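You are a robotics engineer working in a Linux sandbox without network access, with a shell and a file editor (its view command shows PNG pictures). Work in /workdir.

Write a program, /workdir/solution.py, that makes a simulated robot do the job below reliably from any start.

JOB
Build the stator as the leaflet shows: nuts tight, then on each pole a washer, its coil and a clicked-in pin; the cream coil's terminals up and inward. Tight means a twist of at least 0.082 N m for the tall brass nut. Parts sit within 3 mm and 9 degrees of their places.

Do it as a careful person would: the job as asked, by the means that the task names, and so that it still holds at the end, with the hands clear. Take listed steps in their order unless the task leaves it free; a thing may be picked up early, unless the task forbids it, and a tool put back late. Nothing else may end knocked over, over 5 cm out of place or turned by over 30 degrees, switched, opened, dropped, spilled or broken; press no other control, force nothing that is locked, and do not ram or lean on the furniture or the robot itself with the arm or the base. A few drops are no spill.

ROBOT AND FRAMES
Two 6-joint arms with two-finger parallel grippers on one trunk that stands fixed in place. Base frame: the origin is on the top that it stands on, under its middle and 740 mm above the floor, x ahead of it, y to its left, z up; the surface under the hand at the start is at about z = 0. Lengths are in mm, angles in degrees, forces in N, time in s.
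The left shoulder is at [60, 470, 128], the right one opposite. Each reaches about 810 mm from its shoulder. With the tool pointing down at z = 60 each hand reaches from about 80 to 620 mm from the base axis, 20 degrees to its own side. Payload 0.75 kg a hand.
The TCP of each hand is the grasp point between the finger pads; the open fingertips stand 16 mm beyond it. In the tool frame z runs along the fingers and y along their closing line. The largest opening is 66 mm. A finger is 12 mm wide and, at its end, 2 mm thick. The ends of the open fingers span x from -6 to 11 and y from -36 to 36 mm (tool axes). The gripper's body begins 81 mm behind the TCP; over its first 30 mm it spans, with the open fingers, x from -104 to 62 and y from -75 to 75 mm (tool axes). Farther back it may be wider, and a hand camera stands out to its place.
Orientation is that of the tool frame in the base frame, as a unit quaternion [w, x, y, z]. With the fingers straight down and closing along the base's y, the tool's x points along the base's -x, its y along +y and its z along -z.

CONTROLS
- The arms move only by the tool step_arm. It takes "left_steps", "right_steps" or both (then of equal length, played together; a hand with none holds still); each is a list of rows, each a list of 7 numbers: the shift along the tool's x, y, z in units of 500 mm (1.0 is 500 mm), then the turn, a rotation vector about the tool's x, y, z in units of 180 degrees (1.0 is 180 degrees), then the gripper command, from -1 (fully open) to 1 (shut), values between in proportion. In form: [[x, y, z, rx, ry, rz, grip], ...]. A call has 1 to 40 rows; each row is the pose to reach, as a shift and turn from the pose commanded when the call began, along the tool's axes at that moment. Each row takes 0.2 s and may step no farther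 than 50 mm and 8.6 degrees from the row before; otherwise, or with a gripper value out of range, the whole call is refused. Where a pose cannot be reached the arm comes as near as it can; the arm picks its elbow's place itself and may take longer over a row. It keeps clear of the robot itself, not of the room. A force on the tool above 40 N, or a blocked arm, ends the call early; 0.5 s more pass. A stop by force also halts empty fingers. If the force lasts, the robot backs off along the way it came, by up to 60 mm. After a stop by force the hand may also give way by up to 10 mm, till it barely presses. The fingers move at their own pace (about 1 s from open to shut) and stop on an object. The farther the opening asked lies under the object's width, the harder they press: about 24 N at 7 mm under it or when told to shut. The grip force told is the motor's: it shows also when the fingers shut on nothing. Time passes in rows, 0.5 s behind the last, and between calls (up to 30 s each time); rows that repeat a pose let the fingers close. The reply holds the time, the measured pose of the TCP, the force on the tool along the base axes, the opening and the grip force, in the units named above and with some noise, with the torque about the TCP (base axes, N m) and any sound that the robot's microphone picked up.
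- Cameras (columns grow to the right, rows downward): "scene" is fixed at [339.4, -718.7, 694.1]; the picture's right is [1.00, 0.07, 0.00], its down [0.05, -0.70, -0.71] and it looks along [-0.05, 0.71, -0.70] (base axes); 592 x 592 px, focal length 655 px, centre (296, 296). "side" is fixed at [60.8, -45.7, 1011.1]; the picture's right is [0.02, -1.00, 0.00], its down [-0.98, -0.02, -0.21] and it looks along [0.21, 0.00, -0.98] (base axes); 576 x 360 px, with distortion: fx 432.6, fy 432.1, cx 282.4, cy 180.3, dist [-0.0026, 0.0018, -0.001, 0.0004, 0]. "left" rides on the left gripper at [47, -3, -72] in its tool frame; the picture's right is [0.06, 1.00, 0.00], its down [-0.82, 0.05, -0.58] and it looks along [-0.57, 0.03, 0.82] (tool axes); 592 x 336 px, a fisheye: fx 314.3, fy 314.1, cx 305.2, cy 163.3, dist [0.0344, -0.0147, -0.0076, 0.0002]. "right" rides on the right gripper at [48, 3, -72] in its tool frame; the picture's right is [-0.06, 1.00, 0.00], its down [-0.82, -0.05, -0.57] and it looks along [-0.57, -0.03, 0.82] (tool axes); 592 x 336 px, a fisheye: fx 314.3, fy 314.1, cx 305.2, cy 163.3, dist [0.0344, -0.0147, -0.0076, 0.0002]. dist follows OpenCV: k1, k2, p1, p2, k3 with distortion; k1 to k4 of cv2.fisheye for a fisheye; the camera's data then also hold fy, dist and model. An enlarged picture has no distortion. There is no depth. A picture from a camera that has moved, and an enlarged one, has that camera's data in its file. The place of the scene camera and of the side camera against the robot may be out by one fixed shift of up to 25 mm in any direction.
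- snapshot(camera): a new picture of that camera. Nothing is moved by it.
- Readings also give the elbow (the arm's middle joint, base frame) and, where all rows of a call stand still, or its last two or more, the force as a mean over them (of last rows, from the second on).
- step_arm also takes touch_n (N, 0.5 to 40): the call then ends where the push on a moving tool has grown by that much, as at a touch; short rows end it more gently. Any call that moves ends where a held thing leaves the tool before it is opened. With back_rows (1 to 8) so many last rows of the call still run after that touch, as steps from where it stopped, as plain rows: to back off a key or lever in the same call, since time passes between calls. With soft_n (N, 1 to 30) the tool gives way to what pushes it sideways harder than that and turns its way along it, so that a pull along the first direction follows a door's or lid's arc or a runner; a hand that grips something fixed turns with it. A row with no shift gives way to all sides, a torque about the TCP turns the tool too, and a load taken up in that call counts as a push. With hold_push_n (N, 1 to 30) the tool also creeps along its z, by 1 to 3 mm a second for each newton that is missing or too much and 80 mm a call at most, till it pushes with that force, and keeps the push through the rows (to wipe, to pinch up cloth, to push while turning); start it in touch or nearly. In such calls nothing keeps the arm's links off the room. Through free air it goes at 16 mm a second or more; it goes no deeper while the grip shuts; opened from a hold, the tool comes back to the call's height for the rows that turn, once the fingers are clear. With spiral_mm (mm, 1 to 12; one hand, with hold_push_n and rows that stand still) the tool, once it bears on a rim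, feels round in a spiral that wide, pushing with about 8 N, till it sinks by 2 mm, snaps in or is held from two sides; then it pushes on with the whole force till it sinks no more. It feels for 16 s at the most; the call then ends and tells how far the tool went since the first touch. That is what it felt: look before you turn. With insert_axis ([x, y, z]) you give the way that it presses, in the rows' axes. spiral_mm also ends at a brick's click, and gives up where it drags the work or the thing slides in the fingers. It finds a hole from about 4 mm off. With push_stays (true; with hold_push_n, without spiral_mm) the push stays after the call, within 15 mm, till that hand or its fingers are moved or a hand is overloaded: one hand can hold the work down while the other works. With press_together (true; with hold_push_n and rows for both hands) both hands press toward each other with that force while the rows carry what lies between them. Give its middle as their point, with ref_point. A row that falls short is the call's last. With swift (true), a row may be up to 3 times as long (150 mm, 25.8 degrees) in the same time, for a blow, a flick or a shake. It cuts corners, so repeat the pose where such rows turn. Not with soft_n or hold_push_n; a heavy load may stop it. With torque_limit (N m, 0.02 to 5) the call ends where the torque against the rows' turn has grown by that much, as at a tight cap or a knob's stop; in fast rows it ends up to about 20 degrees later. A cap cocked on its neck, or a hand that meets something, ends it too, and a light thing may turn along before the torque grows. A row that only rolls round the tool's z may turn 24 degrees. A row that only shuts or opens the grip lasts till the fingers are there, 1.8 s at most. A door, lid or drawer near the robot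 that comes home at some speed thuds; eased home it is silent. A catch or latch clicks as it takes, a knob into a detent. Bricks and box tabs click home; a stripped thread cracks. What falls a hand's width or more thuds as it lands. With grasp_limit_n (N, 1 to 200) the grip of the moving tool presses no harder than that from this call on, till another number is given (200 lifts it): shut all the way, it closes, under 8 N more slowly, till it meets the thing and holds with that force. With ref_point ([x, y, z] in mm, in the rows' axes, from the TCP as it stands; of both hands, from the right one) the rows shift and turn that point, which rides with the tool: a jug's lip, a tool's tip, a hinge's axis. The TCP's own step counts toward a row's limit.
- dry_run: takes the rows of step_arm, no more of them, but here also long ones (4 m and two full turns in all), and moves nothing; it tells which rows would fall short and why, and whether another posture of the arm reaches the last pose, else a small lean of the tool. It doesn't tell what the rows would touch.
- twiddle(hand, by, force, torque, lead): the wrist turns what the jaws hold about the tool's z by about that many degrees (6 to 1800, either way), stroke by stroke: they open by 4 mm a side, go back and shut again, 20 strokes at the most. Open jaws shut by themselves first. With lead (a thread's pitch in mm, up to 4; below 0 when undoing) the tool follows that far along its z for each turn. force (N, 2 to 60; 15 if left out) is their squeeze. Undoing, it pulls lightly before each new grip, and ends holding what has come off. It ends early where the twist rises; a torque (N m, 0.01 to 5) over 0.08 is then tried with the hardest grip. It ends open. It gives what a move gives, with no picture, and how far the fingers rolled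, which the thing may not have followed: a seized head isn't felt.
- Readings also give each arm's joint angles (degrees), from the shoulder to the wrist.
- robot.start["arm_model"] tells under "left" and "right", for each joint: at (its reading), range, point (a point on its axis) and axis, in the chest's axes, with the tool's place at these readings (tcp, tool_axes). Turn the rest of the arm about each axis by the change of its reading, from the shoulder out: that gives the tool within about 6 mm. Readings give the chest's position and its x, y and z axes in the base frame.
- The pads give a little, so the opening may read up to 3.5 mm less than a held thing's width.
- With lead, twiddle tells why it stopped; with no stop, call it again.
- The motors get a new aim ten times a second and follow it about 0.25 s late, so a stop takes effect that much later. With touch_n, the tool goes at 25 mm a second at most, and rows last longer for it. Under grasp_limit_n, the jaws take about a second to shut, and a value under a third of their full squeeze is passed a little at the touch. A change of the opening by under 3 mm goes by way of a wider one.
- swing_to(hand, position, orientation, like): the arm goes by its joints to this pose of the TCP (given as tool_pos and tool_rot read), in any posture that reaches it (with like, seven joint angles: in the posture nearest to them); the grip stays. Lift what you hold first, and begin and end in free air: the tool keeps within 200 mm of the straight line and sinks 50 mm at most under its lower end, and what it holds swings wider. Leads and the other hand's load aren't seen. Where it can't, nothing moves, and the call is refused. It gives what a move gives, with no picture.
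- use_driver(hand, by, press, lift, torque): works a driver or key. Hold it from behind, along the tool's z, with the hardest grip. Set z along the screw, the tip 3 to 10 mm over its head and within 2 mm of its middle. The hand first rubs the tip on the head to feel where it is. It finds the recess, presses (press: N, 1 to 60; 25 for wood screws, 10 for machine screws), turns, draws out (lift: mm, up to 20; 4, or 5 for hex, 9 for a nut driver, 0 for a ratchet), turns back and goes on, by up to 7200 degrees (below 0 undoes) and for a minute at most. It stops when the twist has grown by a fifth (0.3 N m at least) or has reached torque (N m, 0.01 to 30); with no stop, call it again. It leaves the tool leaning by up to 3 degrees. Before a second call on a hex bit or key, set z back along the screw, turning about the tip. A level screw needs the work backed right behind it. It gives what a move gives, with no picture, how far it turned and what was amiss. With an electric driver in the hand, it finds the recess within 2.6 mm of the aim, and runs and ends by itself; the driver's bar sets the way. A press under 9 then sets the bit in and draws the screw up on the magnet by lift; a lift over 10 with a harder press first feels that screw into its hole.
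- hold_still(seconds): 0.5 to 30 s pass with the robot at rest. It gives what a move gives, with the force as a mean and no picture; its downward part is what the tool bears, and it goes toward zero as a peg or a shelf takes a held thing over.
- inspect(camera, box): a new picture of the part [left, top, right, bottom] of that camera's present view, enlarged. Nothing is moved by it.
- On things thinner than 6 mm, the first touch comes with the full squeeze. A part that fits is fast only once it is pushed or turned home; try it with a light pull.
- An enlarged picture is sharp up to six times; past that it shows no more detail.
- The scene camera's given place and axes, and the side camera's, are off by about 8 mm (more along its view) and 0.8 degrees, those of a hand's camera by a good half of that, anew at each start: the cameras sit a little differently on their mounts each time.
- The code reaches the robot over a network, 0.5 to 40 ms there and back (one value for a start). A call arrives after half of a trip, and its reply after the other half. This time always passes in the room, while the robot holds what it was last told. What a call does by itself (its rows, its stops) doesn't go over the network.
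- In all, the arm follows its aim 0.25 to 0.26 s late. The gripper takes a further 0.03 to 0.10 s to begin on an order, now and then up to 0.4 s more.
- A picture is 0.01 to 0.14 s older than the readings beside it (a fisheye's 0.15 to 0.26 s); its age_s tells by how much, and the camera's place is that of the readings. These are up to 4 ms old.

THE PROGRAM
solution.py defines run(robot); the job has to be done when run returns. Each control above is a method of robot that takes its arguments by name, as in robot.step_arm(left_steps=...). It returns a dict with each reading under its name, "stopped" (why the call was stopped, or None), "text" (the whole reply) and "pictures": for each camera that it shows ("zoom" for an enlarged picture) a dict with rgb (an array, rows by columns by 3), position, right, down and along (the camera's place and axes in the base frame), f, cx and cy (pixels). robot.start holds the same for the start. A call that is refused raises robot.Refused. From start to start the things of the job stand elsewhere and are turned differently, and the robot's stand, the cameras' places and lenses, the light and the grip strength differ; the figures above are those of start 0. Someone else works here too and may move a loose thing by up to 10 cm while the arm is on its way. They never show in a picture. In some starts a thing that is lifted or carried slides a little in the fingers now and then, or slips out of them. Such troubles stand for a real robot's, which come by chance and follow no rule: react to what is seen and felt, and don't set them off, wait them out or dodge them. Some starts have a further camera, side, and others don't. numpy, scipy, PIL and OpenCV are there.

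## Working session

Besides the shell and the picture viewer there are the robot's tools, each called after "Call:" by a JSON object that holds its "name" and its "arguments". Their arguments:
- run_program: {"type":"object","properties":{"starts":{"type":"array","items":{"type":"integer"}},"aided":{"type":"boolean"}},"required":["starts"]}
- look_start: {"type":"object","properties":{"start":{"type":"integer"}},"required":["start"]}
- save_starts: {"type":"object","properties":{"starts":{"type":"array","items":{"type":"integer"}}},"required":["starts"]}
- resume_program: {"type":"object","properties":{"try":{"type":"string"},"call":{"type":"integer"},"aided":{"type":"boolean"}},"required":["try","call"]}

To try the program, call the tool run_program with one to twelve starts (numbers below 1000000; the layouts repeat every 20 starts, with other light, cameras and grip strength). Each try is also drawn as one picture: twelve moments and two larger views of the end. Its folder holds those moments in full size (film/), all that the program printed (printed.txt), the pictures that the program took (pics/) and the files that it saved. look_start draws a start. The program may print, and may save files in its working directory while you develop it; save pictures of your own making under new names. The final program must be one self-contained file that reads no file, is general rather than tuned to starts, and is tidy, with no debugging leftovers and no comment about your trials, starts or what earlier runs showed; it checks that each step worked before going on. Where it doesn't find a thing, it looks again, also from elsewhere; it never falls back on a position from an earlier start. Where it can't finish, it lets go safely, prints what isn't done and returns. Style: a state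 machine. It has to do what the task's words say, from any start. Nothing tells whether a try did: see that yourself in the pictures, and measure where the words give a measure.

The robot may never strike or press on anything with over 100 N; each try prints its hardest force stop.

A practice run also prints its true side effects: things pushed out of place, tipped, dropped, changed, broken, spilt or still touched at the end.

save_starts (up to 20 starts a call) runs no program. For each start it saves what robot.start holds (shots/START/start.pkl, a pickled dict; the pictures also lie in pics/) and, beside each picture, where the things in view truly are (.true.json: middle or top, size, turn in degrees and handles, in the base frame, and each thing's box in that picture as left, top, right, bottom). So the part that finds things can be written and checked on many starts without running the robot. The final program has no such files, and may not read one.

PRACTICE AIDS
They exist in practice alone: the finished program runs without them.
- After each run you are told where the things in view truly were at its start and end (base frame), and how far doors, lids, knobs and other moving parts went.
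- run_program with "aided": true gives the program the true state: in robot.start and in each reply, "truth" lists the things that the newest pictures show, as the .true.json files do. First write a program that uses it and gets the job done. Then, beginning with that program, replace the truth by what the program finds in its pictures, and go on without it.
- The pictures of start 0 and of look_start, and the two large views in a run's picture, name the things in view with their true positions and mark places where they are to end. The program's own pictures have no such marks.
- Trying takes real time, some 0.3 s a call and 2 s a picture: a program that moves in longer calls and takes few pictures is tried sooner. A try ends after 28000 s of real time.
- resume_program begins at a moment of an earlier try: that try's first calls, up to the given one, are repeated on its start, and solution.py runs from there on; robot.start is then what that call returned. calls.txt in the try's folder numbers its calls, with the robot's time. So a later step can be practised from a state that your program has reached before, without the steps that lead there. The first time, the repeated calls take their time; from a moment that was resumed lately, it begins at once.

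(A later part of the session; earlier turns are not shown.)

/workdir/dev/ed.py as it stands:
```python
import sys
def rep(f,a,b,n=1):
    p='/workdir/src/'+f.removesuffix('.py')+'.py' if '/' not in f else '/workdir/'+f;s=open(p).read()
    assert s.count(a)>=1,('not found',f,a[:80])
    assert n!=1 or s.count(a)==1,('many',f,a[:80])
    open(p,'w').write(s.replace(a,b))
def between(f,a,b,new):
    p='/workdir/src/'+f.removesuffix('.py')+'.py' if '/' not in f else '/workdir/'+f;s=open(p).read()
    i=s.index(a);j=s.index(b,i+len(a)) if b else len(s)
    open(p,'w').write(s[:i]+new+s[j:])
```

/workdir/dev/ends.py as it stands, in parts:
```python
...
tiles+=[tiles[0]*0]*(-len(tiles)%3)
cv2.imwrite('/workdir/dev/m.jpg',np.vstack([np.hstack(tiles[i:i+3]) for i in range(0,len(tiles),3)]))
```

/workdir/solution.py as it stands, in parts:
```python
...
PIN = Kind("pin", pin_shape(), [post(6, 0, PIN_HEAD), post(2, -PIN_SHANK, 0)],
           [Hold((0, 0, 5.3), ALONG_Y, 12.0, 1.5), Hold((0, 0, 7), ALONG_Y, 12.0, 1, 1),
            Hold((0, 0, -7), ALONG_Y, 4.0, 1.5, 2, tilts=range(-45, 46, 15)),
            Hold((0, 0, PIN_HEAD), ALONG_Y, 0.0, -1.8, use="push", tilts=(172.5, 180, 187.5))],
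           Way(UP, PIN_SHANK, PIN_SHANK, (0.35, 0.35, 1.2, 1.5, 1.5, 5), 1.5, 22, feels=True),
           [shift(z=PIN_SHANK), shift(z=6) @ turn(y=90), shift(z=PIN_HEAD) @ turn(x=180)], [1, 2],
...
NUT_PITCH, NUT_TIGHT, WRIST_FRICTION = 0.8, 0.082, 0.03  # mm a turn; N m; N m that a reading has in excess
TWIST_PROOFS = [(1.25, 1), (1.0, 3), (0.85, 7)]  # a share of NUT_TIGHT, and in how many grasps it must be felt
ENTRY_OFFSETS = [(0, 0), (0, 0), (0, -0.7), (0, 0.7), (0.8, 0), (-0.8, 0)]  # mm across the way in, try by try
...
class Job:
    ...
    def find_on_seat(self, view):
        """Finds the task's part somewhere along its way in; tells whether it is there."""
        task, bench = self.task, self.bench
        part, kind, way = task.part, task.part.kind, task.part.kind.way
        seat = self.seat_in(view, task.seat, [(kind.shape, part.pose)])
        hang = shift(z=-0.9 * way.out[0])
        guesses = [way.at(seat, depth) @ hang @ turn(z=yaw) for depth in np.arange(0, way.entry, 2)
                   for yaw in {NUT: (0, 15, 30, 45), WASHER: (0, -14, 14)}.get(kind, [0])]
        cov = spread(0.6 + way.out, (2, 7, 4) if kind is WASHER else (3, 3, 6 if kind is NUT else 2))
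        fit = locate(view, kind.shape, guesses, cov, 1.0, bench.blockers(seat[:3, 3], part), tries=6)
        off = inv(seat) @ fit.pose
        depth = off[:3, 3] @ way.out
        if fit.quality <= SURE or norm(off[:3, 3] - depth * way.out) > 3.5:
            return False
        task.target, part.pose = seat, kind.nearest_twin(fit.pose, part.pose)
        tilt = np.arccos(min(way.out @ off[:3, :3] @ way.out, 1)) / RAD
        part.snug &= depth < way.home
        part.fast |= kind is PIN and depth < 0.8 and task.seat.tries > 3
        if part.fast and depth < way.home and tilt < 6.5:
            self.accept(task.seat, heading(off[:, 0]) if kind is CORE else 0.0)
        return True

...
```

Call:
{"name": "resume_program", "arguments": {"try": "041_start43", "call": 838, "aided": true}}

```text
start 43: the program ran to its end; ended at 1926 s after 329 calls; force stops 0; side effects: none; picture: runs/046_start43/film.png
truly, at the start (base frame, mm): five-pole core middle [289.0, 210.0, 6.0], turned -125.0 degrees; red pole washer middle [289.0, -191.0, 19.0], turned -98.0 degrees; cream source coil middle [218.0, -13.0, 18.0], turned -4.0 degrees; red pole washer middle [285.0, -222.0, 19.0], turned -98.0 degrees; copper lighting coil middle [242.0, 68.0, 15.0], turned 43.0 degrees; red pole washer middle [281.0, -254.0, 19.0], turned -98.0 degrees; green charging coil middle [164.0, -168.0, 15.0], turned -85.0 degrees; red pole washer middle [276.0, -286.0, 19.0], turned -98.0 degrees; green charging coil middle [340.0, 87.0, 15.0], turned -70.0 degrees; red pole washer middle [272.0, -318.0, 19.0], turned -98.0 degrees; copper lighting coil middle [81.0, 47.0, 15.0], turned -154.0 degrees; black pickup middle [594.0, -317.0, 14.0], turned -54.0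 degrees; tall brass nut middle [258.0, -143.0, 6.0], turned 80.0 degrees; tall brass nut middle [403.0, 60.0, 6.0], turned -35.0 degrees; yellow locking pin middle [554.0, -217.0, 11.0], turned 79.0 degrees; yellow locking pin middle [470.0, -383.0, 11.0], turned -21.0 degrees
truly, at the end (base frame, mm): five-pole core middle [344.0, -50.0, 48.0], turned -89.0 degrees; red pole washer middle [319.0, -50.0, 47.0], turned -180.0 degrees; cream source coil middle [310.0, -50.0, 51.0], turned -180.0 degrees; red pole washer middle [372.0, -66.0, 47.0], turned -35.0 degrees; copper lighting coil middle [335.0, -13.0, 47.0], turned 109.0 degrees; red pole washer middle [371.0, -32.0, 47.0], turned -143.0 degrees; green charging coil middle [379.0, -26.0, 47.0], turned -143.0 degrees; red pole washer middle [340.0, -78.0, 47.0], turned -108.0 degrees; green charging coil middle [380.0, -72.0, 47.0], turned -35.0 degrees; red pole washer middle [340.0, -22.0, 47.0], turned 109.0 degrees; copper lighting coil middle [337.0, -87.0, 47.0], turned 72.0 degrees; black pickup middle [410.0, -50.0, 40.0], turned 90.0 degrees; tall brass nut middle [355.0, -71.0, 60.0], turned 61.0 degrees; tall brass nut middle [355.0, -30.0, 60.0], turned -135.0 degrees; yellow locking pin middle [393.0, -82.0, 54.0], turned 111.0 degrees; yellow locking pin middle [292.0, -50.0, 54.0], turned -126.0 degrees

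The stator is built.
```

```bash
cd /workdir && grep "FETCH\|PUSHED\|onseat\|TROUBLE\|END\|SEARCH" runs/046_start43/log.txt | cut -c1-120
```

```text
#838 t1349 cpu13 FETCH pin right (466,-388) seat180 lean14 try1 miss0
   PUSHED None 7.7 -> 0.1 clicks 1 F [-0.4 -0.3 11.7]
   onseat v869 q0.84 n266/1 True [ 0.02  0.03  0.78 -0.23  0.05 -0.08] 
#869 t1407 cpu17 FETCH pin right (292,-54) seat180 lean0 try2 miss0
   onseat v871 q0.95 n263/1 True [ 0.   -0.02  0.15 -0.31 -1.24 -0.06] 
   PUSHED push 0.3 -> -1.3 clicks 0 F [-3.7 -3.6 17.8]
   onseat v885 q0.96 n263/1 True [-0.7   0.17  0.1  -0.26 -0.08 -0.13] done
#886 t1430 cpu28 FETCH pin right (340,-373) seat-108 lean15 try1 miss0
   PUSHED None 6.4 -> -0.3 clicks 1 F [ 1.6  2.  12.5]
   onseat v914 q0.90 n263/1 True [-0.01 -0.16  0.54  1.12  0.67 -0.25] 
#914 t1487 cpu32 FETCH pin right (330,-106) seat-108 lean1 try2 miss0
   onseat v917 q0.95 n239/1 True [-0.03 -0.04  0.21  1.04  0.42 -0.14] 
   PUSHED push 0.2 -> -0.6 clicks 0 F [-0.9  0.  20.5]
   onseat v933 q0.96 n244/1 True [0.01 0.97 0.21 0.08 0.02 0.29] done
#934 t1515 cpu42 FETCH pin left (137,-51) seat108 lean15 try1 miss0
   PUSHED None 8.3 -> -1.1 clicks 1 F [ 1.3 -2.5 24.2]
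   onseat v987 q0.86 n265/1 True [ 0.15 -0.22  1.6   1.59  0.59 -0.2 ] 
#987 t1622 cpu46 FETCH pin right (331,-0) seat108 lean2 try2 miss0
   onseat v992 q0.98 n264/1 True [ 0.07 -0.21  1.35  1.77  0.44  0.08] 
   PUSHED push 1.8 -> 0.1 clicks 0 F [ 3.4  6.1 31.3]
   onseat v1010 q0.99 n263/1 True [ 0.1   0.04  0.57 -0.24  0.51  0.1 ] 
#1010 t1658 cpu48 FETCH pin right (330,-0) seat108 lean0 try3 miss0
   onseat v1013 q0.98 n220/1 True [ 0.05  0.2  -0.24 -0.43  0.03 -0.12] 
   PUSHED push 1.6 -> -1.1 clicks 0 F [-0.2 -1.3 28. ]
   onseat v1031 q0.99 n221/1 True [ 0.    0.08 -0.02 -0.34 -0.33 -0.08] 
#1032 t1691 cpu51 FETCH pin right (330,-0) seat108 lean0 try4 miss0
   onseat v1035 q0.99 n263/1 True [-0.28 -0.23  0.39  0.05  0.11  0.01] done
#1035 t1701 cpu59 FETCH pin right (553,-222) seat-36 lean14 try1 miss0
   PUSHED None 8.6 -> 0.0 clicks 1 F [ 4.5  4.6 11.7]
   onseat v1065 q0.96 n264/1 True [-0.21  0.02  0.32 -0.01 -0.5   0.72] 
#1065 t1757 cpu62 FETCH pin right (393,-86) seat-36 lean0 try2 miss0
   onseat v1068 q0.93 n241/1 True [ 0.02 -0.17  0.19 -0.07 -1.28  0.01] 
   PUSHED push 0.1 -> -2.1 clicks 0 F [-0.9 -1.1 14.4]
   onseat v1084 q0.94 n254/1 True [ 0.61  0.08  0.23  0.11 -0.24  0.1 ] done
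#1085 t1787 cpu71 FETCH pin right (410,-371) seat36 lean45 try1 miss0 stage(150,-73)
#1087 t1799 cpu72 FETCH pin right (411,-371) seat36 lean7 try2 miss0
   PUSHED None 6.1 -> 6.0 clicks 0 F [-2.3 -4.1 -2.4]
   onseat v1118 q0.90 n253/1 True [-0.4  -0.27  5.97 -0.88 -2.13  0.06] 
#1119 t1847 cpu75 FETCH pin right (392,-21) seat36 lean7 try3 miss0
   onseat v1121 q0.95 n211/1 True [-0.36  0.08  6.99 -0.8  -1.83  0.06] 
   PUSHED push 7.3 -> -0.0 clicks 1 F [-1.1 -2.4 12.1]
   onseat v1136 q0.95 n261/1 True [ 0.25 -0.16  0.5   0.06 -0.03 -0.07] done
#1137 t1872 cpu78 FETCH pickup right (591,-322) seat0 lean8 try1 miss0
   PUSHED None 1.0 -> 0.4 clicks 0 F [ 2.4  2.5 15.7]
   onseat v1165 q0.84 n367/1 True [ 0.05  0.47  0.17 -0.05 -0.3   0.5 ] done
END #1167 t1926 rss249 
```

```bash
cd /workdir && python - <<'EOF'
import sys; sys.path.insert(0,'/workdir/dev')
from ed import *
rep('m_job','''        part.snug &= depth < way.home
''','''        part.snug &= depth < (CLICK_DEPTH if kind is PIN else way.home)
''')
rep('m_job','''TWIST_PROOFS =''','''CLICK_DEPTH = 2.4  # mm short of home within which a pin can have clicked
TWIST_PROOFS =''')
EOF
cat > dev/final.sh <<'EOF'
cd /workdir; cat src/[a-z]_*.py | sed -e :a -e '/^\n*$/{$d;N;ba' -e '}' > solution.py
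EOF
sh dev/final.sh; awk 'length>120' solution.py; python -c "import solution"; diff dev/final_044.py solution.py; uptime
```

```text
1185a1186,1187
>     """snug: a nut that bears, or a pin that has clicked; fast: nothing more is needed to make it stay."""
> 
1763,1764c1765,1766
<         if self.kind is NUT:
<             cost += [0 if hold.use == ("tighten" if part.snug else "screw") else np.inf for hold in self.kind.holds]
---
>         use = {(NUT, False): "screw", (NUT, True): "tighten", (PIN, True): "push"}.get((self.kind, part.snug))
>         cost += [0 if use in (None, hold.use) else np.inf for hold in self.kind.holds]
1802a1805
> CLICK_DEPTH = 2.4  # mm short of home within which a pin can have clicked
1953a1957,1961
>     def clicked(self):
>         """Whether the task's part is a pin that has been heard to click in."""
>         part = self.task.part
>         return part.kind is PIN and (part.snug or self.arm.clicks > self.task.clicks)
> 
2059,2060c2067,2069
<             if kind is WASHER and (self.task is None or started[0].tries > 4):
<                 self.accept(started[0])  # its coil will push it the rest of the way
---
>             will_do = kind is WASHER or kind is PIN and started[0].part.snug  # a washer's coil pushes it on
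>             if will_do and (self.task is None or started[0].tries > 4):
>                 self.accept(started[0])
2246c2255,2256
<         """Takes a started part home, or as near as the fingers allow; a pin is pressed till it clicks."""
---
>         """Takes a started part home, or as near as the fingers allow.
>         A pin is pressed till it clicks, and once more with the shut fingertips, which cannot lift it again."""
2253c2263
<                 if part.kind is PIN and arm.clicks > task.clicks and (self.depth() < 0.3 or force > 12):
---
>                 if self.clicked() and (force > 12 or self.depth() < 0.3 and not part.snug):
2257c2267,2268
<             part.fast |= part.kind is PIN and arm.clicks > task.clicks
---
>             if self.clicked():
>                 part.snug, part.fast = True, task.hold.use == "push"
2324c2335
<         part.snug &= depth < way.home
---
>         part.snug &= depth < (CLICK_DEPTH if kind is PIN else way.home)
 13:25:55 up 17:33,  0 users,  load average: 0.24, 0.11, 0.03
```

Call:
{"name": "run_program", "arguments": {"starts": [72,73,74,75,76,77,78,79,80,81,84,90], "aided": false}}

```text
start 72: the program ran to its end; ended at 1874 s after 1177 calls; force stops 0; side effects: none; picture: runs/047_start72/film.png
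truly, at the start (base frame, mm): five-pole core middle [431.0, 292.0, 6.0], turned -167.0 degrees; red pole washer middle [192.0, -144.0, 19.0], turned -92.0 degrees; cream source coil middle [431.0, 184.0, 18.0], turned 49.0 degrees; red pole washer middle [190.0, -176.0, 19.0], turned -92.0 degrees; copper lighting coil middle [134.0, 60.0, 15.0], turned -58.0 degrees; red pole washer middle [189.0, -208.0, 19.0], turned -92.0 degrees; green charging coil middle [261.0, 133.0, 15.0], turned -78.0 degrees; red pole washer middle [188.0, -240.0, 19.0], turned -92.0 degrees; green charging coil middle [248.0, 230.0, 15.0], turned 63.0 degrees; red pole washer middle [186.0, -272.0, 19.0], turned -92.0 degrees; copper lighting coil middle [236.0, 46.0, 15.0], turned -127.0 degrees; black pickup middle [443.0, -137.0, 14.0], turned 149.0 degrees; tall brass nut middle [274.0, -148.0, 6.0], turned 35.0 degrees; tall brass nut middle [559.0, -245.0, 6.0], turned -75.0 degrees; yellow locking pin middle [273.0, -316.0, 11.0], turned 76.0 degrees; yellow locking pin middle [446.0, 64.0, 11.0], turned -60.0 degrees
truly, at the end (base frame, mm): five-pole core middle [344.0, 0.0, 48.0], turned -90.0 degrees; red pole washer middle [319.0, 0.0, 47.0], turned 180.0 degrees; cream source coil middle [310.0, 0.0, 51.0], turned 179.0 degrees; red pole washer middle [338.0, -27.0, 47.0], turned -108.0 degrees; copper lighting coil middle [336.0, 37.0, 47.0], turned -72.0 degrees; red pole washer middle [372.0, 16.0, 47.0], turned -144.0 degrees; green charging coil middle [379.0, -23.0, 47.0], turned -36.0 degrees; red pole washer middle [371.0, -18.0, 47.0], turned -36.0 degrees; green charging coil middle [380.0, 23.0, 47.0], turned 36.0 degrees; red pole washer middle [338.0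, 27.0, 47.0], turned -72.0 degrees; copper lighting coil middle [335.0, -37.0, 47.0], turned -108.0 degrees; black pickup middle [410.0, 0.0, 40.0], turned 90.0 degrees; tall brass nut middle [355.0, -21.0, 60.0], turned -2.0 degrees; tall brass nut middle [355.0, 20.0, 60.0], turned -92.0 degrees; yellow locking pin middle [331.0, -53.0, 54.0], turned -23.0 degrees; yellow locking pin middle [393.0, 33.0, 54.0], turned 145.0 degrees
The stator is built.

start 73: the program ran to its end; ended at 1735 s after 1040 calls; force stops 0; side effects: none; picture: runs/047_start73/film.png
truly, at the start (base frame, mm): five-pole core middle [348.0, 294.0, 6.0], turned 52.0 degrees; red pole washer middle [246.0, -187.0, 19.0], turned -101.0 degrees; cream source coil middle [134.0, 174.0, 18.0], turned -138.0 degrees; red pole washer middle [240.0, -218.0, 19.0], turned -101.0 degrees; copper lighting coil middle [188.0, 0.0, 15.0], turned -72.0 degrees; red pole washer middle [234.0, -250.0, 19.0], turned -101.0 degrees; green charging coil middle [374.0, 157.0, 15.0], turned -133.0 degrees; red pole washer middle [228.0, -281.0, 19.0], turned -101.0 degrees; green charging coil middle [421.0, 72.0, 15.0], turned 127.0 degrees; red pole washer middle [221.0, -313.0, 19.0], turned -101.0 degrees; copper lighting coil middle [268.0, 167.0, 15.0], turned -2.0 degrees; black pickup middle [116.0, -134.0, 14.0], turned 178.0 degrees; tall brass nut middle [435.0, -276.0, 6.0], turned -12.0 degrees; tall brass nut middle [450.0, -350.0, 6.0], turned 124.0 degrees; yellow locking pin middle [322.0, 137.0, 11.0], turned 4.0 degrees; yellow locking pin middle [446.0, -1.0, 11.0], turned -8.0 degrees
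truly, at the end (base frame, mm): five-pole core middle [295.0, 0.0, 48.0], turned -90.0 degrees; red pole washer middle [289.0, 27.0, 47.0], turned -72.0 degrees; cream source coil middle [260.0, 0.0, 51.0], turned 180.0 degrees; red pole washer middle [321.0, 17.0, 47.0], turned -144.0 degrees; copper lighting coil middle [287.0, -37.0, 47.0], turned 72.0 degrees; red pole washer middle [269.0, 0.0, 47.0], turned 180.0 degrees; green charging coil middle [329.0, -24.0, 47.0], turned -36.0 degrees; red pole washer middle [290.0, -28.0, 47.0], turned 72.0 degrees; green charging coil middle [330.0, 22.0, 47.0], turned 36.0 degrees; red pole washer middle [321.0, -17.0, 47.0], turned -36.0 degrees; copper lighting coil middle [287.0, 37.0, 47.0], turned -72.0 degrees; black pickup middle [360.0, 0.0, 40.0], turned 90.0 degrees; tall brass nut middle [305.0, -21.0, 60.0], turned -161.0 degrees; tall brass nut middle [305.0, 20.0, 60.0], turned -138.0 degrees; yellow locking pin middle [243.0, 0.0, 54.0], turned -176.0 degrees; yellow locking pin middle [343.0, 32.0, 54.0], turned -97.0 degrees
The stator is built.

start 74: the program ran to its end; ended at 1730 s after 1074 calls; force stops 0; side effects: none; picture: runs/047_start74/film.png
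truly, at the start (base frame, mm): five-pole core middle [301.0, 172.0, 6.0], turned -4.0 degrees; red pole washer middle [246.0, -212.0, 19.0], turned -87.0 degrees; cream source coil middle [170.0, -18.0, 18.0], turned 100.0 degrees; red pole washer middle [248.0, -243.0, 19.0], turned -87.0 degrees; copper lighting coil middle [408.0, -8.0, 15.0], turned -141.0 degrees; red pole washer middle [250.0, -275.0, 19.0], turned -87.0 degrees; green charging coil middle [186.0, 55.0, 15.0], turned 95.0 degrees; red pole washer middle [252.0, -307.0, 19.0], turned -87.0 degrees; green charging coil middle [45.0, 180.0, 15.0], turned -39.0 degrees; red pole washer middle [253.0, -339.0, 19.0], turned -87.0 degrees; copper lighting coil middle [428.0, -82.0, 15.0], turned 80.0 degrees; black pickup middle [166.0, -194.0, 14.0], turned 24.0 degrees; tall brass nut middle [444.0, 108.0, 6.0], turned 179.0 degrees; tall brass nut middle [440.0, -183.0, 6.0], turned -63.0 degrees; yellow locking pin middle [433.0, -151.0, 11.0], turned 9.0 degrees; yellow locking pin middle [242.0, 63.0, 11.0], turned 44.0 degrees
truly, at the end (base frame, mm): five-pole core middle [295.0, -100.0, 48.0], turned -89.0 degrees; red pole washer middle [288.0, -73.0, 47.0], turned -72.0 degrees; cream source coil middle [260.0, -101.0, 51.0], turned -180.0 degrees; red pole washer middle [289.0, -127.0, 47.0], turned 73.0 degrees; copper lighting coil middle [285.0, -63.0, 47.0], turned 108.0 degrees; red pole washer middle [321.0, -82.0, 47.0], turned -143.0 degrees; green charging coil middle [330.0, -123.0, 47.0], turned 145.0 degrees; red pole washer middle [322.0, -116.0, 47.0], turned 145.0 degrees; green charging coil middle [330.0, -76.0, 47.0], turned 36.0 degrees; red pole washer middle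 [269.0, -99.0, 47.0], turned -180.0 degrees; copper lighting coil middle [287.0, -137.0, 47.0], turned 73.0 degrees; black pickup middle [360.0, -100.0, 40.0], turned -90.0 degrees; tall brass nut middle [305.0, -80.0, 60.0], turned 27.0 degrees; tall brass nut middle [305.0, -121.0, 60.0], turned -44.0 degrees; yellow locking pin middle [243.0, -100.0, 54.0], turned 101.0 degrees; yellow locking pin middle [281.0, -47.0, 54.0], turned -97.0 degrees
The stator is built.

start 75: the program ran to its end; ended at 1875 s after 1119 calls; force stops 0; side effects: none; picture: runs/047_start75/film.png
truly, at the start (base frame, mm): five-pole core middle [398.0, 273.0, 6.0], turned 171.0 degrees; red pole washer middle [241.0, -149.0, 19.0], turned -95.0 degrees; cream source coil middle [67.0, -120.0, 18.0], turned -142.0 degrees; red pole washer middle [238.0, -181.0, 19.0], turned -95.0 degrees; copper lighting coil middle [151.0, -2.0, 15.0], turned -62.0 degrees; red pole washer middle [235.0, -213.0, 19.0], turned -95.0 degrees; green charging coil middle [137.0, -83.0, 15.0], turned 153.0 degrees; red pole washer middle [232.0, -245.0, 19.0], turned -95.0 degrees; green charging coil middle [162.0, 241.0, 15.0], turned 2.0 degrees; red pole washer middle [229.0, -277.0, 19.0], turned -95.0 degrees; copper lighting coil middle [258.0, 310.0, 15.0], turned 81.0 degrees; black pickup middle [223.0, -91.0, 14.0], turned -172.0 degrees; tall brass nut middle [164.0, -210.0, 6.0], turned -144.0 degrees; tall brass nut middle [488.0, -355.0, 6.0], turned -106.0 degrees; yellow locking pin middle [377.0, 121.0, 11.0], turned -44.0 degrees; yellow locking pin middle [217.0, 103.0, 11.0], turned -163.0 degrees
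truly, at the end (base frame, mm): five-pole core middle [294.0, 0.0, 48.0], turned -90.0 degrees; red pole washer middle [290.0, -28.0, 47.0], turned -108.0 degrees; cream source coil middle [260.0, -1.0, 51.0], turned -180.0 degrees; red pole washer middle [269.0, 0.0, 47.0], turned -180.0 degrees; copper lighting coil middle [286.0, -37.0, 47.0], turned -108.0 degrees; red pole washer middle [321.0, 17.0, 47.0], turned -144.0 degrees; green charging coil middle [329.0, -23.0, 47.0], turned -36.0 degrees; red pole washer middle [321.0, -16.0, 47.0], turned -36.0 degrees; green charging coil middle [330.0, 23.0, 47.0], turned 37.0 degrees; red pole washer middle [289.0, 27.0, 47.0], turned -72.0 degrees; copper lighting coil middle [286.0, 37.0, 47.0], turned 108.0 degrees; black pickup middle [360.0, -1.0, 40.0], turned -90.0 degrees; tall brass nut middle [305.0, 20.0, 60.0], turned 74.0 degrees; tall brass nut middle [305.0, -21.0, 60.0], turned 64.0 degrees; yellow locking pin middle [280.0, 53.0, 54.0], turned -29.0 degrees; yellow locking pin middle [342.0, 33.0, 54.0], turned 8.0 degrees
The stator is built.

start 76: the program ran to its end; ended at 1641 s after 986 calls; force stops 0; side effects: none; picture: runs/047_start76/film.png
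truly, at the start (base frame, mm): five-pole core middle [410.0, 202.0, 6.0], turned 107.0 degrees; red pole washer middle [231.0, -265.0, 19.0], turned -103.0 degrees; cream source coil middle [156.0, 198.0, 18.0], turned 40.0 degrees; red pole washer middle [224.0, -296.0, 19.0], turned -103.0 degrees; copper lighting coil middle [420.0, -49.0, 15.0], turned 83.0 degrees; red pole washer middle [217.0, -327.0, 19.0], turned -103.0 degrees; green charging coil middle [121.0, -104.0, 15.0], turned -19.0 degrees; red pole washer middle [209.0, -359.0, 19.0], turned -103.0 degrees; green charging coil middle [431.0, -138.0, 15.0], turned 84.0 degrees; red pole washer middle [202.0, -390.0, 19.0], turned -103.0 degrees; copper lighting coil middle [268.0, 63.0, 15.0], turned 51.0 degrees; black pickup middle [407.0, -246.0, 14.0], turned 137.0 degrees; tall brass nut middle [185.0, -36.0, 6.0], turned -110.0 degrees; tall brass nut middle [399.0, -99.0, 6.0], turned -143.0 degrees; yellow locking pin middle [426.0, 37.0, 11.0], turned -54.0 degrees; yellow locking pin middle [345.0, -209.0, 11.0], turned 121.0 degrees
truly, at the end (base frame, mm): five-pole core middle [294.0, -100.0, 48.0], turned -89.0 degrees; red pole washer middle [322.0, -117.0, 47.0], turned -35.0 degrees; cream source coil middle [260.0, -99.0, 51.0], turned -179.0 degrees; red pole washer middle [289.0, -72.0, 47.0], turned 109.0 degrees; copper lighting coil middle [286.0, -137.0, 47.0], turned 73.0 degrees; red pole washer middle [290.0, -127.0, 47.0], turned -107.0 degrees; green charging coil middle [330.0, -123.0, 47.0], turned 145.0 degrees; red pole washer middle [321.0, -82.0, 47.0], turned 37.0 degrees; green charging coil middle [329.0, -76.0, 47.0], turned -143.0 degrees; red pole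 washer middle [269.0, -99.0, 47.0], turned 1.0 degrees; copper lighting coil middle [286.0, -62.0, 47.0], turned -71.0 degrees; black pickup middle [360.0, -101.0, 40.0], turned -90.0 degrees; tall brass nut middle [305.0, -121.0, 60.0], turned 2.0 degrees; tall brass nut middle [305.0, -80.0, 60.0], turned 161.0 degrees; yellow locking pin middle [280.0, -47.0, 54.0], turned -11.0 degrees; yellow locking pin middle [343.0, -67.0, 54.0], turned -130.0 degrees
The stator is built.

start 77: the program ran to its end; ended at 1866 s after 1145 calls; force stops 0; side effects: none; picture: runs/047_start77/film.png
truly, at the start (base frame, mm): five-pole core middle [434.0, 213.0, 6.0], turned 106.0 degrees; red pole washer middle [251.0, -231.0, 19.0], turned -91.0 degrees; cream source coil middle [299.0, 110.0, 18.0], turned -86.0 degrees; red pole washer middle [250.0, -263.0, 19.0], turned -91.0 degrees; copper lighting coil middle [445.0, 77.0, 15.0], turned -85.0 degrees; red pole washer middle [250.0, -295.0, 19.0], turned -91.0 degrees; green charging coil middle [212.0, 213.0, 15.0], turned -138.0 degrees; red pole washer middle [249.0, -327.0, 19.0], turned -91.0 degrees; green charging coil middle [224.0, -93.0, 15.0], turned 150.0 degrees; red pole washer middle [249.0, -359.0, 19.0], turned -91.0 degrees; copper lighting coil middle [439.0, 0.0, 15.0], turned 165.0 degrees; black pickup middle [429.0, -337.0, 14.0], turned 131.0 degrees; tall brass nut middle [121.0, -279.0, 6.0], turned -165.0 degrees; tall brass nut middle [351.0, 105.0, 6.0], turned 70.0 degrees; yellow locking pin middle [187.0, -140.0, 11.0], turned 87.0 degrees; yellow locking pin middle [252.0, 71.0, 11.0], turned 34.0 degrees
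truly, at the end (base frame, mm): five-pole core middle [345.0, -50.0, 48.0], turned -91.0 degrees; red pole washer middle [339.0, -23.0, 47.0], turned -73.0 degrees; cream source coil middle [310.0, -50.0, 51.0], turned 179.0 degrees; red pole washer middle [320.0, -49.0, 47.0], turned -1.0 degrees; copper lighting coil middle [336.0, -13.0, 47.0], turned -73.0 degrees; red pole washer middle [339.0, -77.0, 47.0], turned -109.0 degrees; green charging coil middle [379.0, -74.0, 47.0], turned -37.0 degrees; red pole washer middle [372.0, -67.0, 47.0], turned 143.0 degrees; green charging coil middle [380.0, -27.0, 47.0], turned -145.0 degrees; red pole washer middle [372.0, -33.0, 47.0], turned 35.0 degrees; copper lighting coil middle [336.0, -87.0, 47.0], turned -109.0 degrees; black pickup middle [410.0, -50.0, 40.0], turned -90.0 degrees; tall brass nut middle [355.0, -71.0, 60.0], turned -169.0 degrees; tall brass nut middle [355.0, -30.0, 60.0], turned 102.0 degrees; yellow locking pin middle [293.0, -49.0, 54.0], turned -14.0 degrees; yellow locking pin middle [394.0, -18.0, 54.0], turned -24.0 degrees
The stator is built.

start 78: the program ran to its end; ended at 1779 s after 1082 calls; force stops 0; side effects: none; picture: runs/047_start78/film.png
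truly, at the start (base frame, mm): five-pole core middle [370.0, 247.0, 6.0], turned -83.0 degrees; red pole washer middle [224.0, -198.0, 19.0], turned -95.0 degrees; cream source coil middle [203.0, 111.0, 18.0], turned -171.0 degrees; red pole washer middle [221.0, -230.0, 19.0], turned -95.0 degrees; copper lighting coil middle [100.0, 179.0, 15.0], turned -179.0 degrees; red pole washer middle [218.0, -262.0, 19.0], turned -95.0 degrees; green charging coil middle [209.0, 304.0, 15.0], turned -162.0 degrees; red pole washer middle [216.0, -294.0, 19.0], turned -95.0 degrees; green charging coil middle [381.0, -124.0, 15.0], turned 19.0 degrees; red pole washer middle [213.0, -325.0, 19.0], turned -95.0 degrees; copper lighting coil middle [264.0, 316.0, 15.0], turned -58.0 degrees; black pickup middle [428.0, -125.0, 14.0], turned 71.0 degrees; tall brass nut middle [383.0, 59.0, 6.0], turned 52.0 degrees; tall brass nut middle [445.0, 32.0, 6.0], turned 108.0 degrees; yellow locking pin middle [449.0, -76.0, 11.0], turned 4.0 degrees; yellow locking pin middle [251.0, 119.0, 11.0], turned 64.0 degrees
truly, at the end (base frame, mm): five-pole core middle [294.0, 0.0, 48.0], turned -90.0 degrees; red pole washer middle [288.0, -27.0, 47.0], turned -108.0 degrees; cream source coil middle [260.0, 0.0, 51.0], turned 180.0 degrees; red pole washer middle [321.0, -17.0, 47.0], turned -36.0 degrees; copper lighting coil middle [285.0, -37.0, 47.0], turned 72.0 degrees; red pole washer middle [288.0, 27.0, 47.0], turned 108.0 degrees; green charging coil middle [329.0, 23.0, 47.0], turned -144.0 degrees; red pole washer middle [321.0, 18.0, 47.0], turned 36.0 degrees; green charging coil middle [329.0, -23.0, 47.0], turned 144.0 degrees; red pole washer middle [269.0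, 0.0, 47.0], turned 180.0 degrees; copper lighting coil middle [285.0, 37.0, 47.0], turned -72.0 degrees; black pickup middle [360.0, 0.0, 40.0], turned -90.0 degrees; tall brass nut middle [305.0, 20.0, 60.0], turned 85.0 degrees; tall brass nut middle [305.0, -21.0, 60.0], turned 61.0 degrees; yellow locking pin middle [281.0, -53.0, 54.0], turned 11.0 degrees; yellow locking pin middle [343.0, 33.0, 54.0], turned 71.0 degrees
The stator is built.

start 79: the program ran to its end; ended at 2041 s after 1250 calls; force stops 0; side effects: none; picture: runs/047_start79/film.png
truly, at the start (base frame, mm): five-pole core middle [369.0, 208.0, 6.0], turned -46.0 degrees; red pole washer middle [279.0, -220.0, 19.0], turned -81.0 degrees; cream source coil middle [217.0, -65.0, 18.0], turned -81.0 degrees; red pole washer middle [284.0, -251.0, 19.0], turned -81.0 degrees; copper lighting coil middle [166.0, -13.0, 15.0], turned -35.0 degrees; red pole washer middle [289.0, -283.0, 19.0], turned -81.0 degrees; green charging coil middle [129.0, 237.0, 15.0], turned 105.0 degrees; red pole washer middle [294.0, -314.0, 19.0], turned -81.0 degrees; green charging coil middle [276.0, 62.0, 15.0], turned 56.0 degrees; red pole washer middle [299.0, -346.0, 19.0], turned -81.0 degrees; copper lighting coil middle [89.0, 24.0, 15.0], turned 10.0 degrees; black pickup middle [162.0, -201.0, 14.0], turned -102.0 degrees; tall brass nut middle [263.0, -24.0, 6.0], turned 82.0 degrees; tall brass nut middle [501.0, -24.0, 6.0], turned 41.0 degrees; yellow locking pin middle [470.0, -34.0, 11.0], turned 18.0 degrees; yellow locking pin middle [167.0, -131.0, 11.0], turned 74.0 degrees
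truly, at the end (base frame, mm): five-pole core middle [344.0, -50.0, 48.0], turned -90.0 degrees; red pole washer middle [338.0, -23.0, 47.0], turned -72.0 degrees; cream source coil middle [310.0, -50.0, 51.0], turned -180.0 degrees; red pole washer middle [319.0, -50.0, 47.0], turned -180.0 degrees; copper lighting coil middle [335.0, -13.0, 47.0], turned -72.0 degrees; red pole washer middle [370.0, -32.0, 47.0], turned -144.0 degrees; green charging coil middle [379.0, -27.0, 47.0], turned 36.0 degrees; red pole washer middle [339.0, -77.0, 47.0], turned -108.0 degrees; green charging coil middle [380.0, -72.0, 47.0], turned 144.0 degrees; red pole washer middle [370.0, -68.0, 47.0], turned -36.0 degrees; copper lighting coil middle [336.0, -87.0, 47.0], turned -108.0 degrees; black pickup middle [162.0, -201.0, 14.0], turned -102.0 degrees; tall brass nut middle [355.0, -71.0, 60.0], turned 57.0 degrees; tall brass nut middle [355.0, -30.0, 60.0], turned 43.0 degrees; yellow locking pin middle [292.0, -50.0, 54.0], turned -30.0 degrees; yellow locking pin middle [392.0, -17.0, 54.0], turned 139.0 degrees
Not done: pickup (no grip reaches the pickup).

start 80: the program ran to its end; ended at 1969 s after 1196 calls; force stops 0; side effects: none; picture: runs/047_start80/film.png
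truly, at the start (base frame, mm): five-pole core middle [424.0, 154.0, 6.0], turned -114.0 degrees; red pole washer middle [288.0, -194.0, 19.0], turned -86.0 degrees; cream source coil middle [180.0, -41.0, 18.0], turned -53.0 degrees; red pole washer middle [290.0, -226.0, 19.0], turned -86.0 degrees; copper lighting coil middle [218.0, 130.0, 15.0], turned 35.0 degrees; red pole washer middle [292.0, -258.0, 19.0], turned -86.0 degrees; green charging coil middle [245.0, 286.0, 15.0], turned 74.0 degrees; red pole washer middle [295.0, -290.0, 19.0], turned -86.0 degrees; green charging coil middle [463.0, 28.0, 15.0], turned 13.0 degrees; red pole washer middle [297.0, -322.0, 19.0], turned -86.0 degrees; copper lighting coil middle [211.0, 29.0, 15.0], turned -79.0 degrees; black pickup middle [78.0, -301.0, 14.0], turned 126.0 degrees; tall brass nut middle [462.0, -31.0, 6.0], turned 74.0 degrees; tall brass nut middle [395.0, -393.0, 6.0], turned 136.0 degrees; yellow locking pin middle [259.0, -71.0, 11.0], turned -61.0 degrees; yellow locking pin middle [272.0, 55.0, 11.0], turned 102.0 degrees
truly, at the end (base frame, mm): five-pole core middle [345.0, -50.0, 48.0], turned -89.0 degrees; red pole washer middle [340.0, -23.0, 47.0], turned 109.0 degrees; cream source coil middle [310.0, -51.0, 51.0], turned -178.0 degrees; red pole washer middle [319.0, -51.0, 47.0], turned -179.0 degrees; copper lighting coil middle [336.0, -13.0, 47.0], turned 109.0 degrees; red pole washer middle [372.0, -34.0, 47.0], turned -143.0 degrees; green charging coil middle [379.0, -27.0, 47.0], turned -143.0 degrees; red pole washer middle [371.0, -67.0, 47.0], turned 145.0 degrees; green charging coil middle [380.0, -72.0, 47.0], turned 145.0 degrees; red pole washer middle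 [339.0, -77.0, 47.0], turned 73.0 degrees; copper lighting coil middle [336.0, -87.0, 47.0], turned -107.0 degrees; black pickup middle [410.0, -50.0, 40.0], turned -90.0 degrees; tall brass nut middle [355.0, -71.0, 60.0], turned 63.0 degrees; tall brass nut middle [355.0, -30.0, 60.0], turned -36.0 degrees; yellow locking pin middle [330.0, 2.0, 54.0], turned -101.0 degrees; yellow locking pin middle [393.0, -17.0, 54.0], turned 92.0 degrees
The stator is built.

start 81: the program ran to its end; ended at 1882 s after 1144 calls; force stops 0; side effects: none; picture: runs/047_start81/film.png
truly, at the start (base frame, mm): five-pole core middle [526.0, 252.0, 6.0], turned 86.0 degrees; red pole washer middle [170.0, -124.0, 19.0], turned -102.0 degrees; cream source coil middle [225.0, 111.0, 18.0], turned -145.0 degrees; red pole washer middle [164.0, -156.0, 19.0], turned -102.0 degrees; copper lighting coil middle [344.0, 147.0, 15.0], turned 92.0 degrees; red pole washer middle [157.0, -187.0, 19.0], turned -102.0 degrees; green charging coil middle [331.0, 189.0, 15.0], turned 86.0 degrees; red pole washer middle [151.0, -218.0, 19.0], turned -102.0 degrees; green charging coil middle [122.0, 294.0, 15.0], turned -23.0 degrees; red pole washer middle [144.0, -249.0, 19.0], turned -102.0 degrees; copper lighting coil middle [451.0, -37.0, 15.0], turned -171.0 degrees; black pickup middle [241.0, -32.0, 14.0], turned -165.0 degrees; tall brass nut middle [316.0, 75.0, 6.0], turned -86.0 degrees; tall brass nut middle [540.0, -325.0, 6.0], turned 84.0 degrees; yellow locking pin middle [446.0, -155.0, 11.0], turned 100.0 degrees; yellow locking pin middle [436.0, -106.0, 11.0], turned 110.0 degrees
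truly, at the end (base frame, mm): five-pole core middle [344.0, -50.0, 48.0], turned -89.0 degrees; red pole washer middle [319.0, -51.0, 47.0], turned -179.0 degrees; cream source coil middle [310.0, -51.0, 51.0], turned -179.0 degrees; red pole washer middle [371.0, -67.0, 47.0], turned -35.0 degrees; copper lighting coil middle [335.0, -13.0, 47.0], turned -71.0 degrees; red pole washer middle [371.0, -33.0, 47.0], turned -143.0 degrees; green charging coil middle [379.0, -27.0, 47.0], turned -143.0 degrees; red pole washer middle [338.0, -23.0, 47.0], turned -71.0 degrees; green charging coil middle [380.0, -72.0, 47.0], turned 146.0 degrees; red pole washer middle [339.0, -78.0, 47.0], turned -107.0 degrees; copper lighting coil middle [337.0, -87.0, 47.0], turned -107.0 degrees; black pickup middle [410.0, -50.0, 40.0], turned -90.0 degrees; tall brass nut middle [355.0, -30.0, 60.0], turned -49.0 degrees; tall brass nut middle [355.0, -71.0, 60.0], turned 137.0 degrees; yellow locking pin middle [293.0, -51.0, 54.0], turned -86.0 degrees; yellow locking pin middle [332.0, -103.0, 54.0], turned 71.0 degrees
The stator is built.

start 84: the program ran to its end; ended at 1639 s after 1052 calls; force stops 0; side effects: none; picture: runs/047_start84/film.png
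truly, at the start (base frame, mm): five-pole core middle [421.0, 267.0, 6.0], turned 5.0 degrees; red pole washer middle [170.0, -142.0, 19.0], turned -106.0 degrees; cream source coil middle [409.0, 108.0, 18.0], turned -121.0 degrees; red pole washer middle [161.0, -173.0, 19.0], turned -106.0 degrees; copper lighting coil middle [298.0, 261.0, 15.0], turned -171.0 degrees; red pole washer middle [152.0, -204.0, 19.0], turned -106.0 degrees; green charging coil middle [245.0, 131.0, 15.0], turned -136.0 degrees; red pole washer middle [143.0, -234.0, 19.0], turned -106.0 degrees; green charging coil middle [254.0, 38.0, 15.0], turned -157.0 degrees; red pole washer middle [135.0, -265.0, 19.0], turned -106.0 degrees; copper lighting coil middle [130.0, -54.0, 15.0], turned 53.0 degrees; black pickup middle [476.0, -227.0, 14.0], turned 42.0 degrees; tall brass nut middle [462.0, -378.0, 6.0], turned -129.0 degrees; tall brass nut middle [348.0, -368.0, 6.0], turned -164.0 degrees; yellow locking pin middle [440.0, 38.0, 11.0], turned 88.0 degrees; yellow locking pin middle [345.0, 118.0, 11.0], turned -88.0 degrees
truly, at the end (base frame, mm): five-pole core middle [344.0, -50.0, 48.0], turned -89.0 degrees; red pole washer middle [319.0, -50.0, 47.0], turned -179.0 degrees; cream source coil middle [310.0, -50.0, 51.0], turned -179.0 degrees; red pole washer middle [338.0, -23.0, 47.0], turned -71.0 degrees; copper lighting coil middle [336.0, -13.0, 47.0], turned -71.0 degrees; red pole washer middle [340.0, -77.0, 47.0], turned -107.0 degrees; green charging coil middle [380.0, -72.0, 47.0], turned -35.0 degrees; red pole washer middle [372.0, -66.0, 47.0], turned -35.0 degrees; green charging coil middle [379.0, -26.0, 47.0], turned -143.0 degrees; red pole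 washer middle [371.0, -32.0, 47.0], turned -143.0 degrees; copper lighting coil middle [337.0, -87.0, 47.0], turned 73.0 degrees; black pickup middle [410.0, -50.0, 40.0], turned -90.0 degrees; tall brass nut middle [355.0, -71.0, 60.0], turned -101.0 degrees; tall brass nut middle [355.0, -30.0, 60.0], turned 102.0 degrees; yellow locking pin middle [292.0, -51.0, 54.0], turned -167.0 degrees; yellow locking pin middle [330.0, 3.0, 54.0], turned 47.0 degrees
The stator is built.

start 90: the program ran to its end; ended at 1978 s after 1147 calls; force stops 0; side effects: none; picture: runs/047_start90/film.png
truly, at the start (base frame, mm): five-pole core middle [58.0, 148.0, 6.0], turned 26.0 degrees; red pole washer middle [196.0, -156.0, 19.0], turned -113.0 degrees; cream source coil middle [396.0, 1.0, 18.0], turned 139.0 degrees; red pole washer middle [183.0, -186.0, 19.0], turned -113.0 degrees; copper lighting coil middle [128.0, -34.0, 15.0], turned 79.0 degrees; red pole washer middle [171.0, -215.0, 19.0], turned -113.0 degrees; green charging coil middle [216.0, 0.0, 15.0], turned -10.0 degrees; red pole washer middle [158.0, -245.0, 19.0], turned -113.0 degrees; green charging coil middle [386.0, 212.0, 15.0], turned -22.0 degrees; red pole washer middle [146.0, -274.0, 19.0], turned -113.0 degrees; copper lighting coil middle [181.0, -91.0, 15.0], turned -60.0 degrees; black pickup middle [55.0, -231.0, 14.0], turned 170.0 degrees; tall brass nut middle [193.0, -47.0, 6.0], turned -70.0 degrees; tall brass nut middle [431.0, -173.0, 6.0], turned 2.0 degrees; yellow locking pin middle [400.0, 76.0, 6.0], turned 125.0 degrees; yellow locking pin middle [425.0, 93.0, 11.0], turned -32.0 degrees
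truly, at the end (base frame, mm): five-pole core middle [294.0, 0.0, 48.0], turned -90.0 degrees; red pole washer middle [269.0, 0.0, 47.0], turned 180.0 degrees; cream source coil middle [260.0, -1.0, 51.0], turned 180.0 degrees; red pole washer middle [321.0, -18.0, 47.0], turned -36.0 degrees; copper lighting coil middle [286.0, 37.0, 47.0], turned 108.0 degrees; red pole washer middle [289.0, 27.0, 47.0], turned -72.0 degrees; green charging coil middle [330.0, -24.0, 47.0], turned 144.0 degrees; red pole washer middle [321.0, 17.0, 47.0], turned -145.0 degrees; green charging coil middle [330.0, 23.0, 47.0], turned -145.0 degrees; red pole washer middle [289.0, -28.0, 47.0], turned -108.0 degrees; copper lighting coil middle [286.0, -37.0, 47.0], turned 72.0 degrees; black pickup middle [55.0, -231.0, 14.0], turned 170.0 degrees; tall brass nut middle [305.0, 20.0, 60.0], turned 144.0 degrees; tall brass nut middle [305.0, -21.0, 60.0], turned 20.0 degrees; yellow locking pin middle [281.0, 53.0, 54.0], turned 155.0 degrees; yellow locking pin middle [343.0, 32.0, 54.0], turned 16.0 degrees
Not done: pickup (no grip reaches the pickup).
```

```bash
cd /workdir; ls; wc -l src/*; cat dev/mk.sh; cat dev/final.sh; cat dev/lib4.py; ls runs | tail -30; cat runs/047_start79/printed.txt; cat runs/047_start90/printed.txt
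```

```text
dev
log.txt
pics
runs
shots
solution.py
src
src_032
src_040
src_041
src_043
src_044
src_old
start0
    87 src/a_geom.py
   114 src/b_shape.py
   229 src/c_view.py
    84 src/d_link.py
   120 src/e_parts.py
   227 src/f_arm.py
   175 src/g_room.py
    83 src/h_sight.py
   154 src/i_kit.py
   325 src/j_bench.py
   200 src/k_plan.py
   605 src/m_job.py
  2403 total
cd /workdir; cat src/[a-z]_*.py dev/harness.py "$@" > solution.py
cd /workdir; cat src/[a-z]_*.py | sed -e :a -e '/^\n*$/{$d;N;ba' -e '}' > solution.py
exec(open('/workdir/dev/lib3.py').read())
class Pose: pass
class Dummy:
    class Refused(Exception): pass
def ck(path):
    class U(pickle.Unpickler):
        def persistent_load(s,k): return Dummy() if k=='robot' else globals()[k[6:]] if k.startswith('class ') else State[k[6:]] if k.startswith('state ') else [x for x in KINDS if x.name==k][0]
    if not os.path.exists(path): path=sorted(glob.glob(path+'*.ck'))[-1]
    return U(open(path,'rb')).load()[1]
043_start26
043_start29
043_start31
043_start36
044_start60
044_start61
044_start62
044_start63
044_start64
044_start65
044_start66
044_start67
044_start68
044_start69
044_start70
044_start71
045_start53
046_start43
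047_start72
047_start73
047_start74
047_start75
047_start76
047_start77
047_start78
047_start79
047_start80
047_start81
047_start84
047_start90
Not done: pickup (no grip reaches the pickup).
Not done: pickup (no grip reaches the pickup).
```

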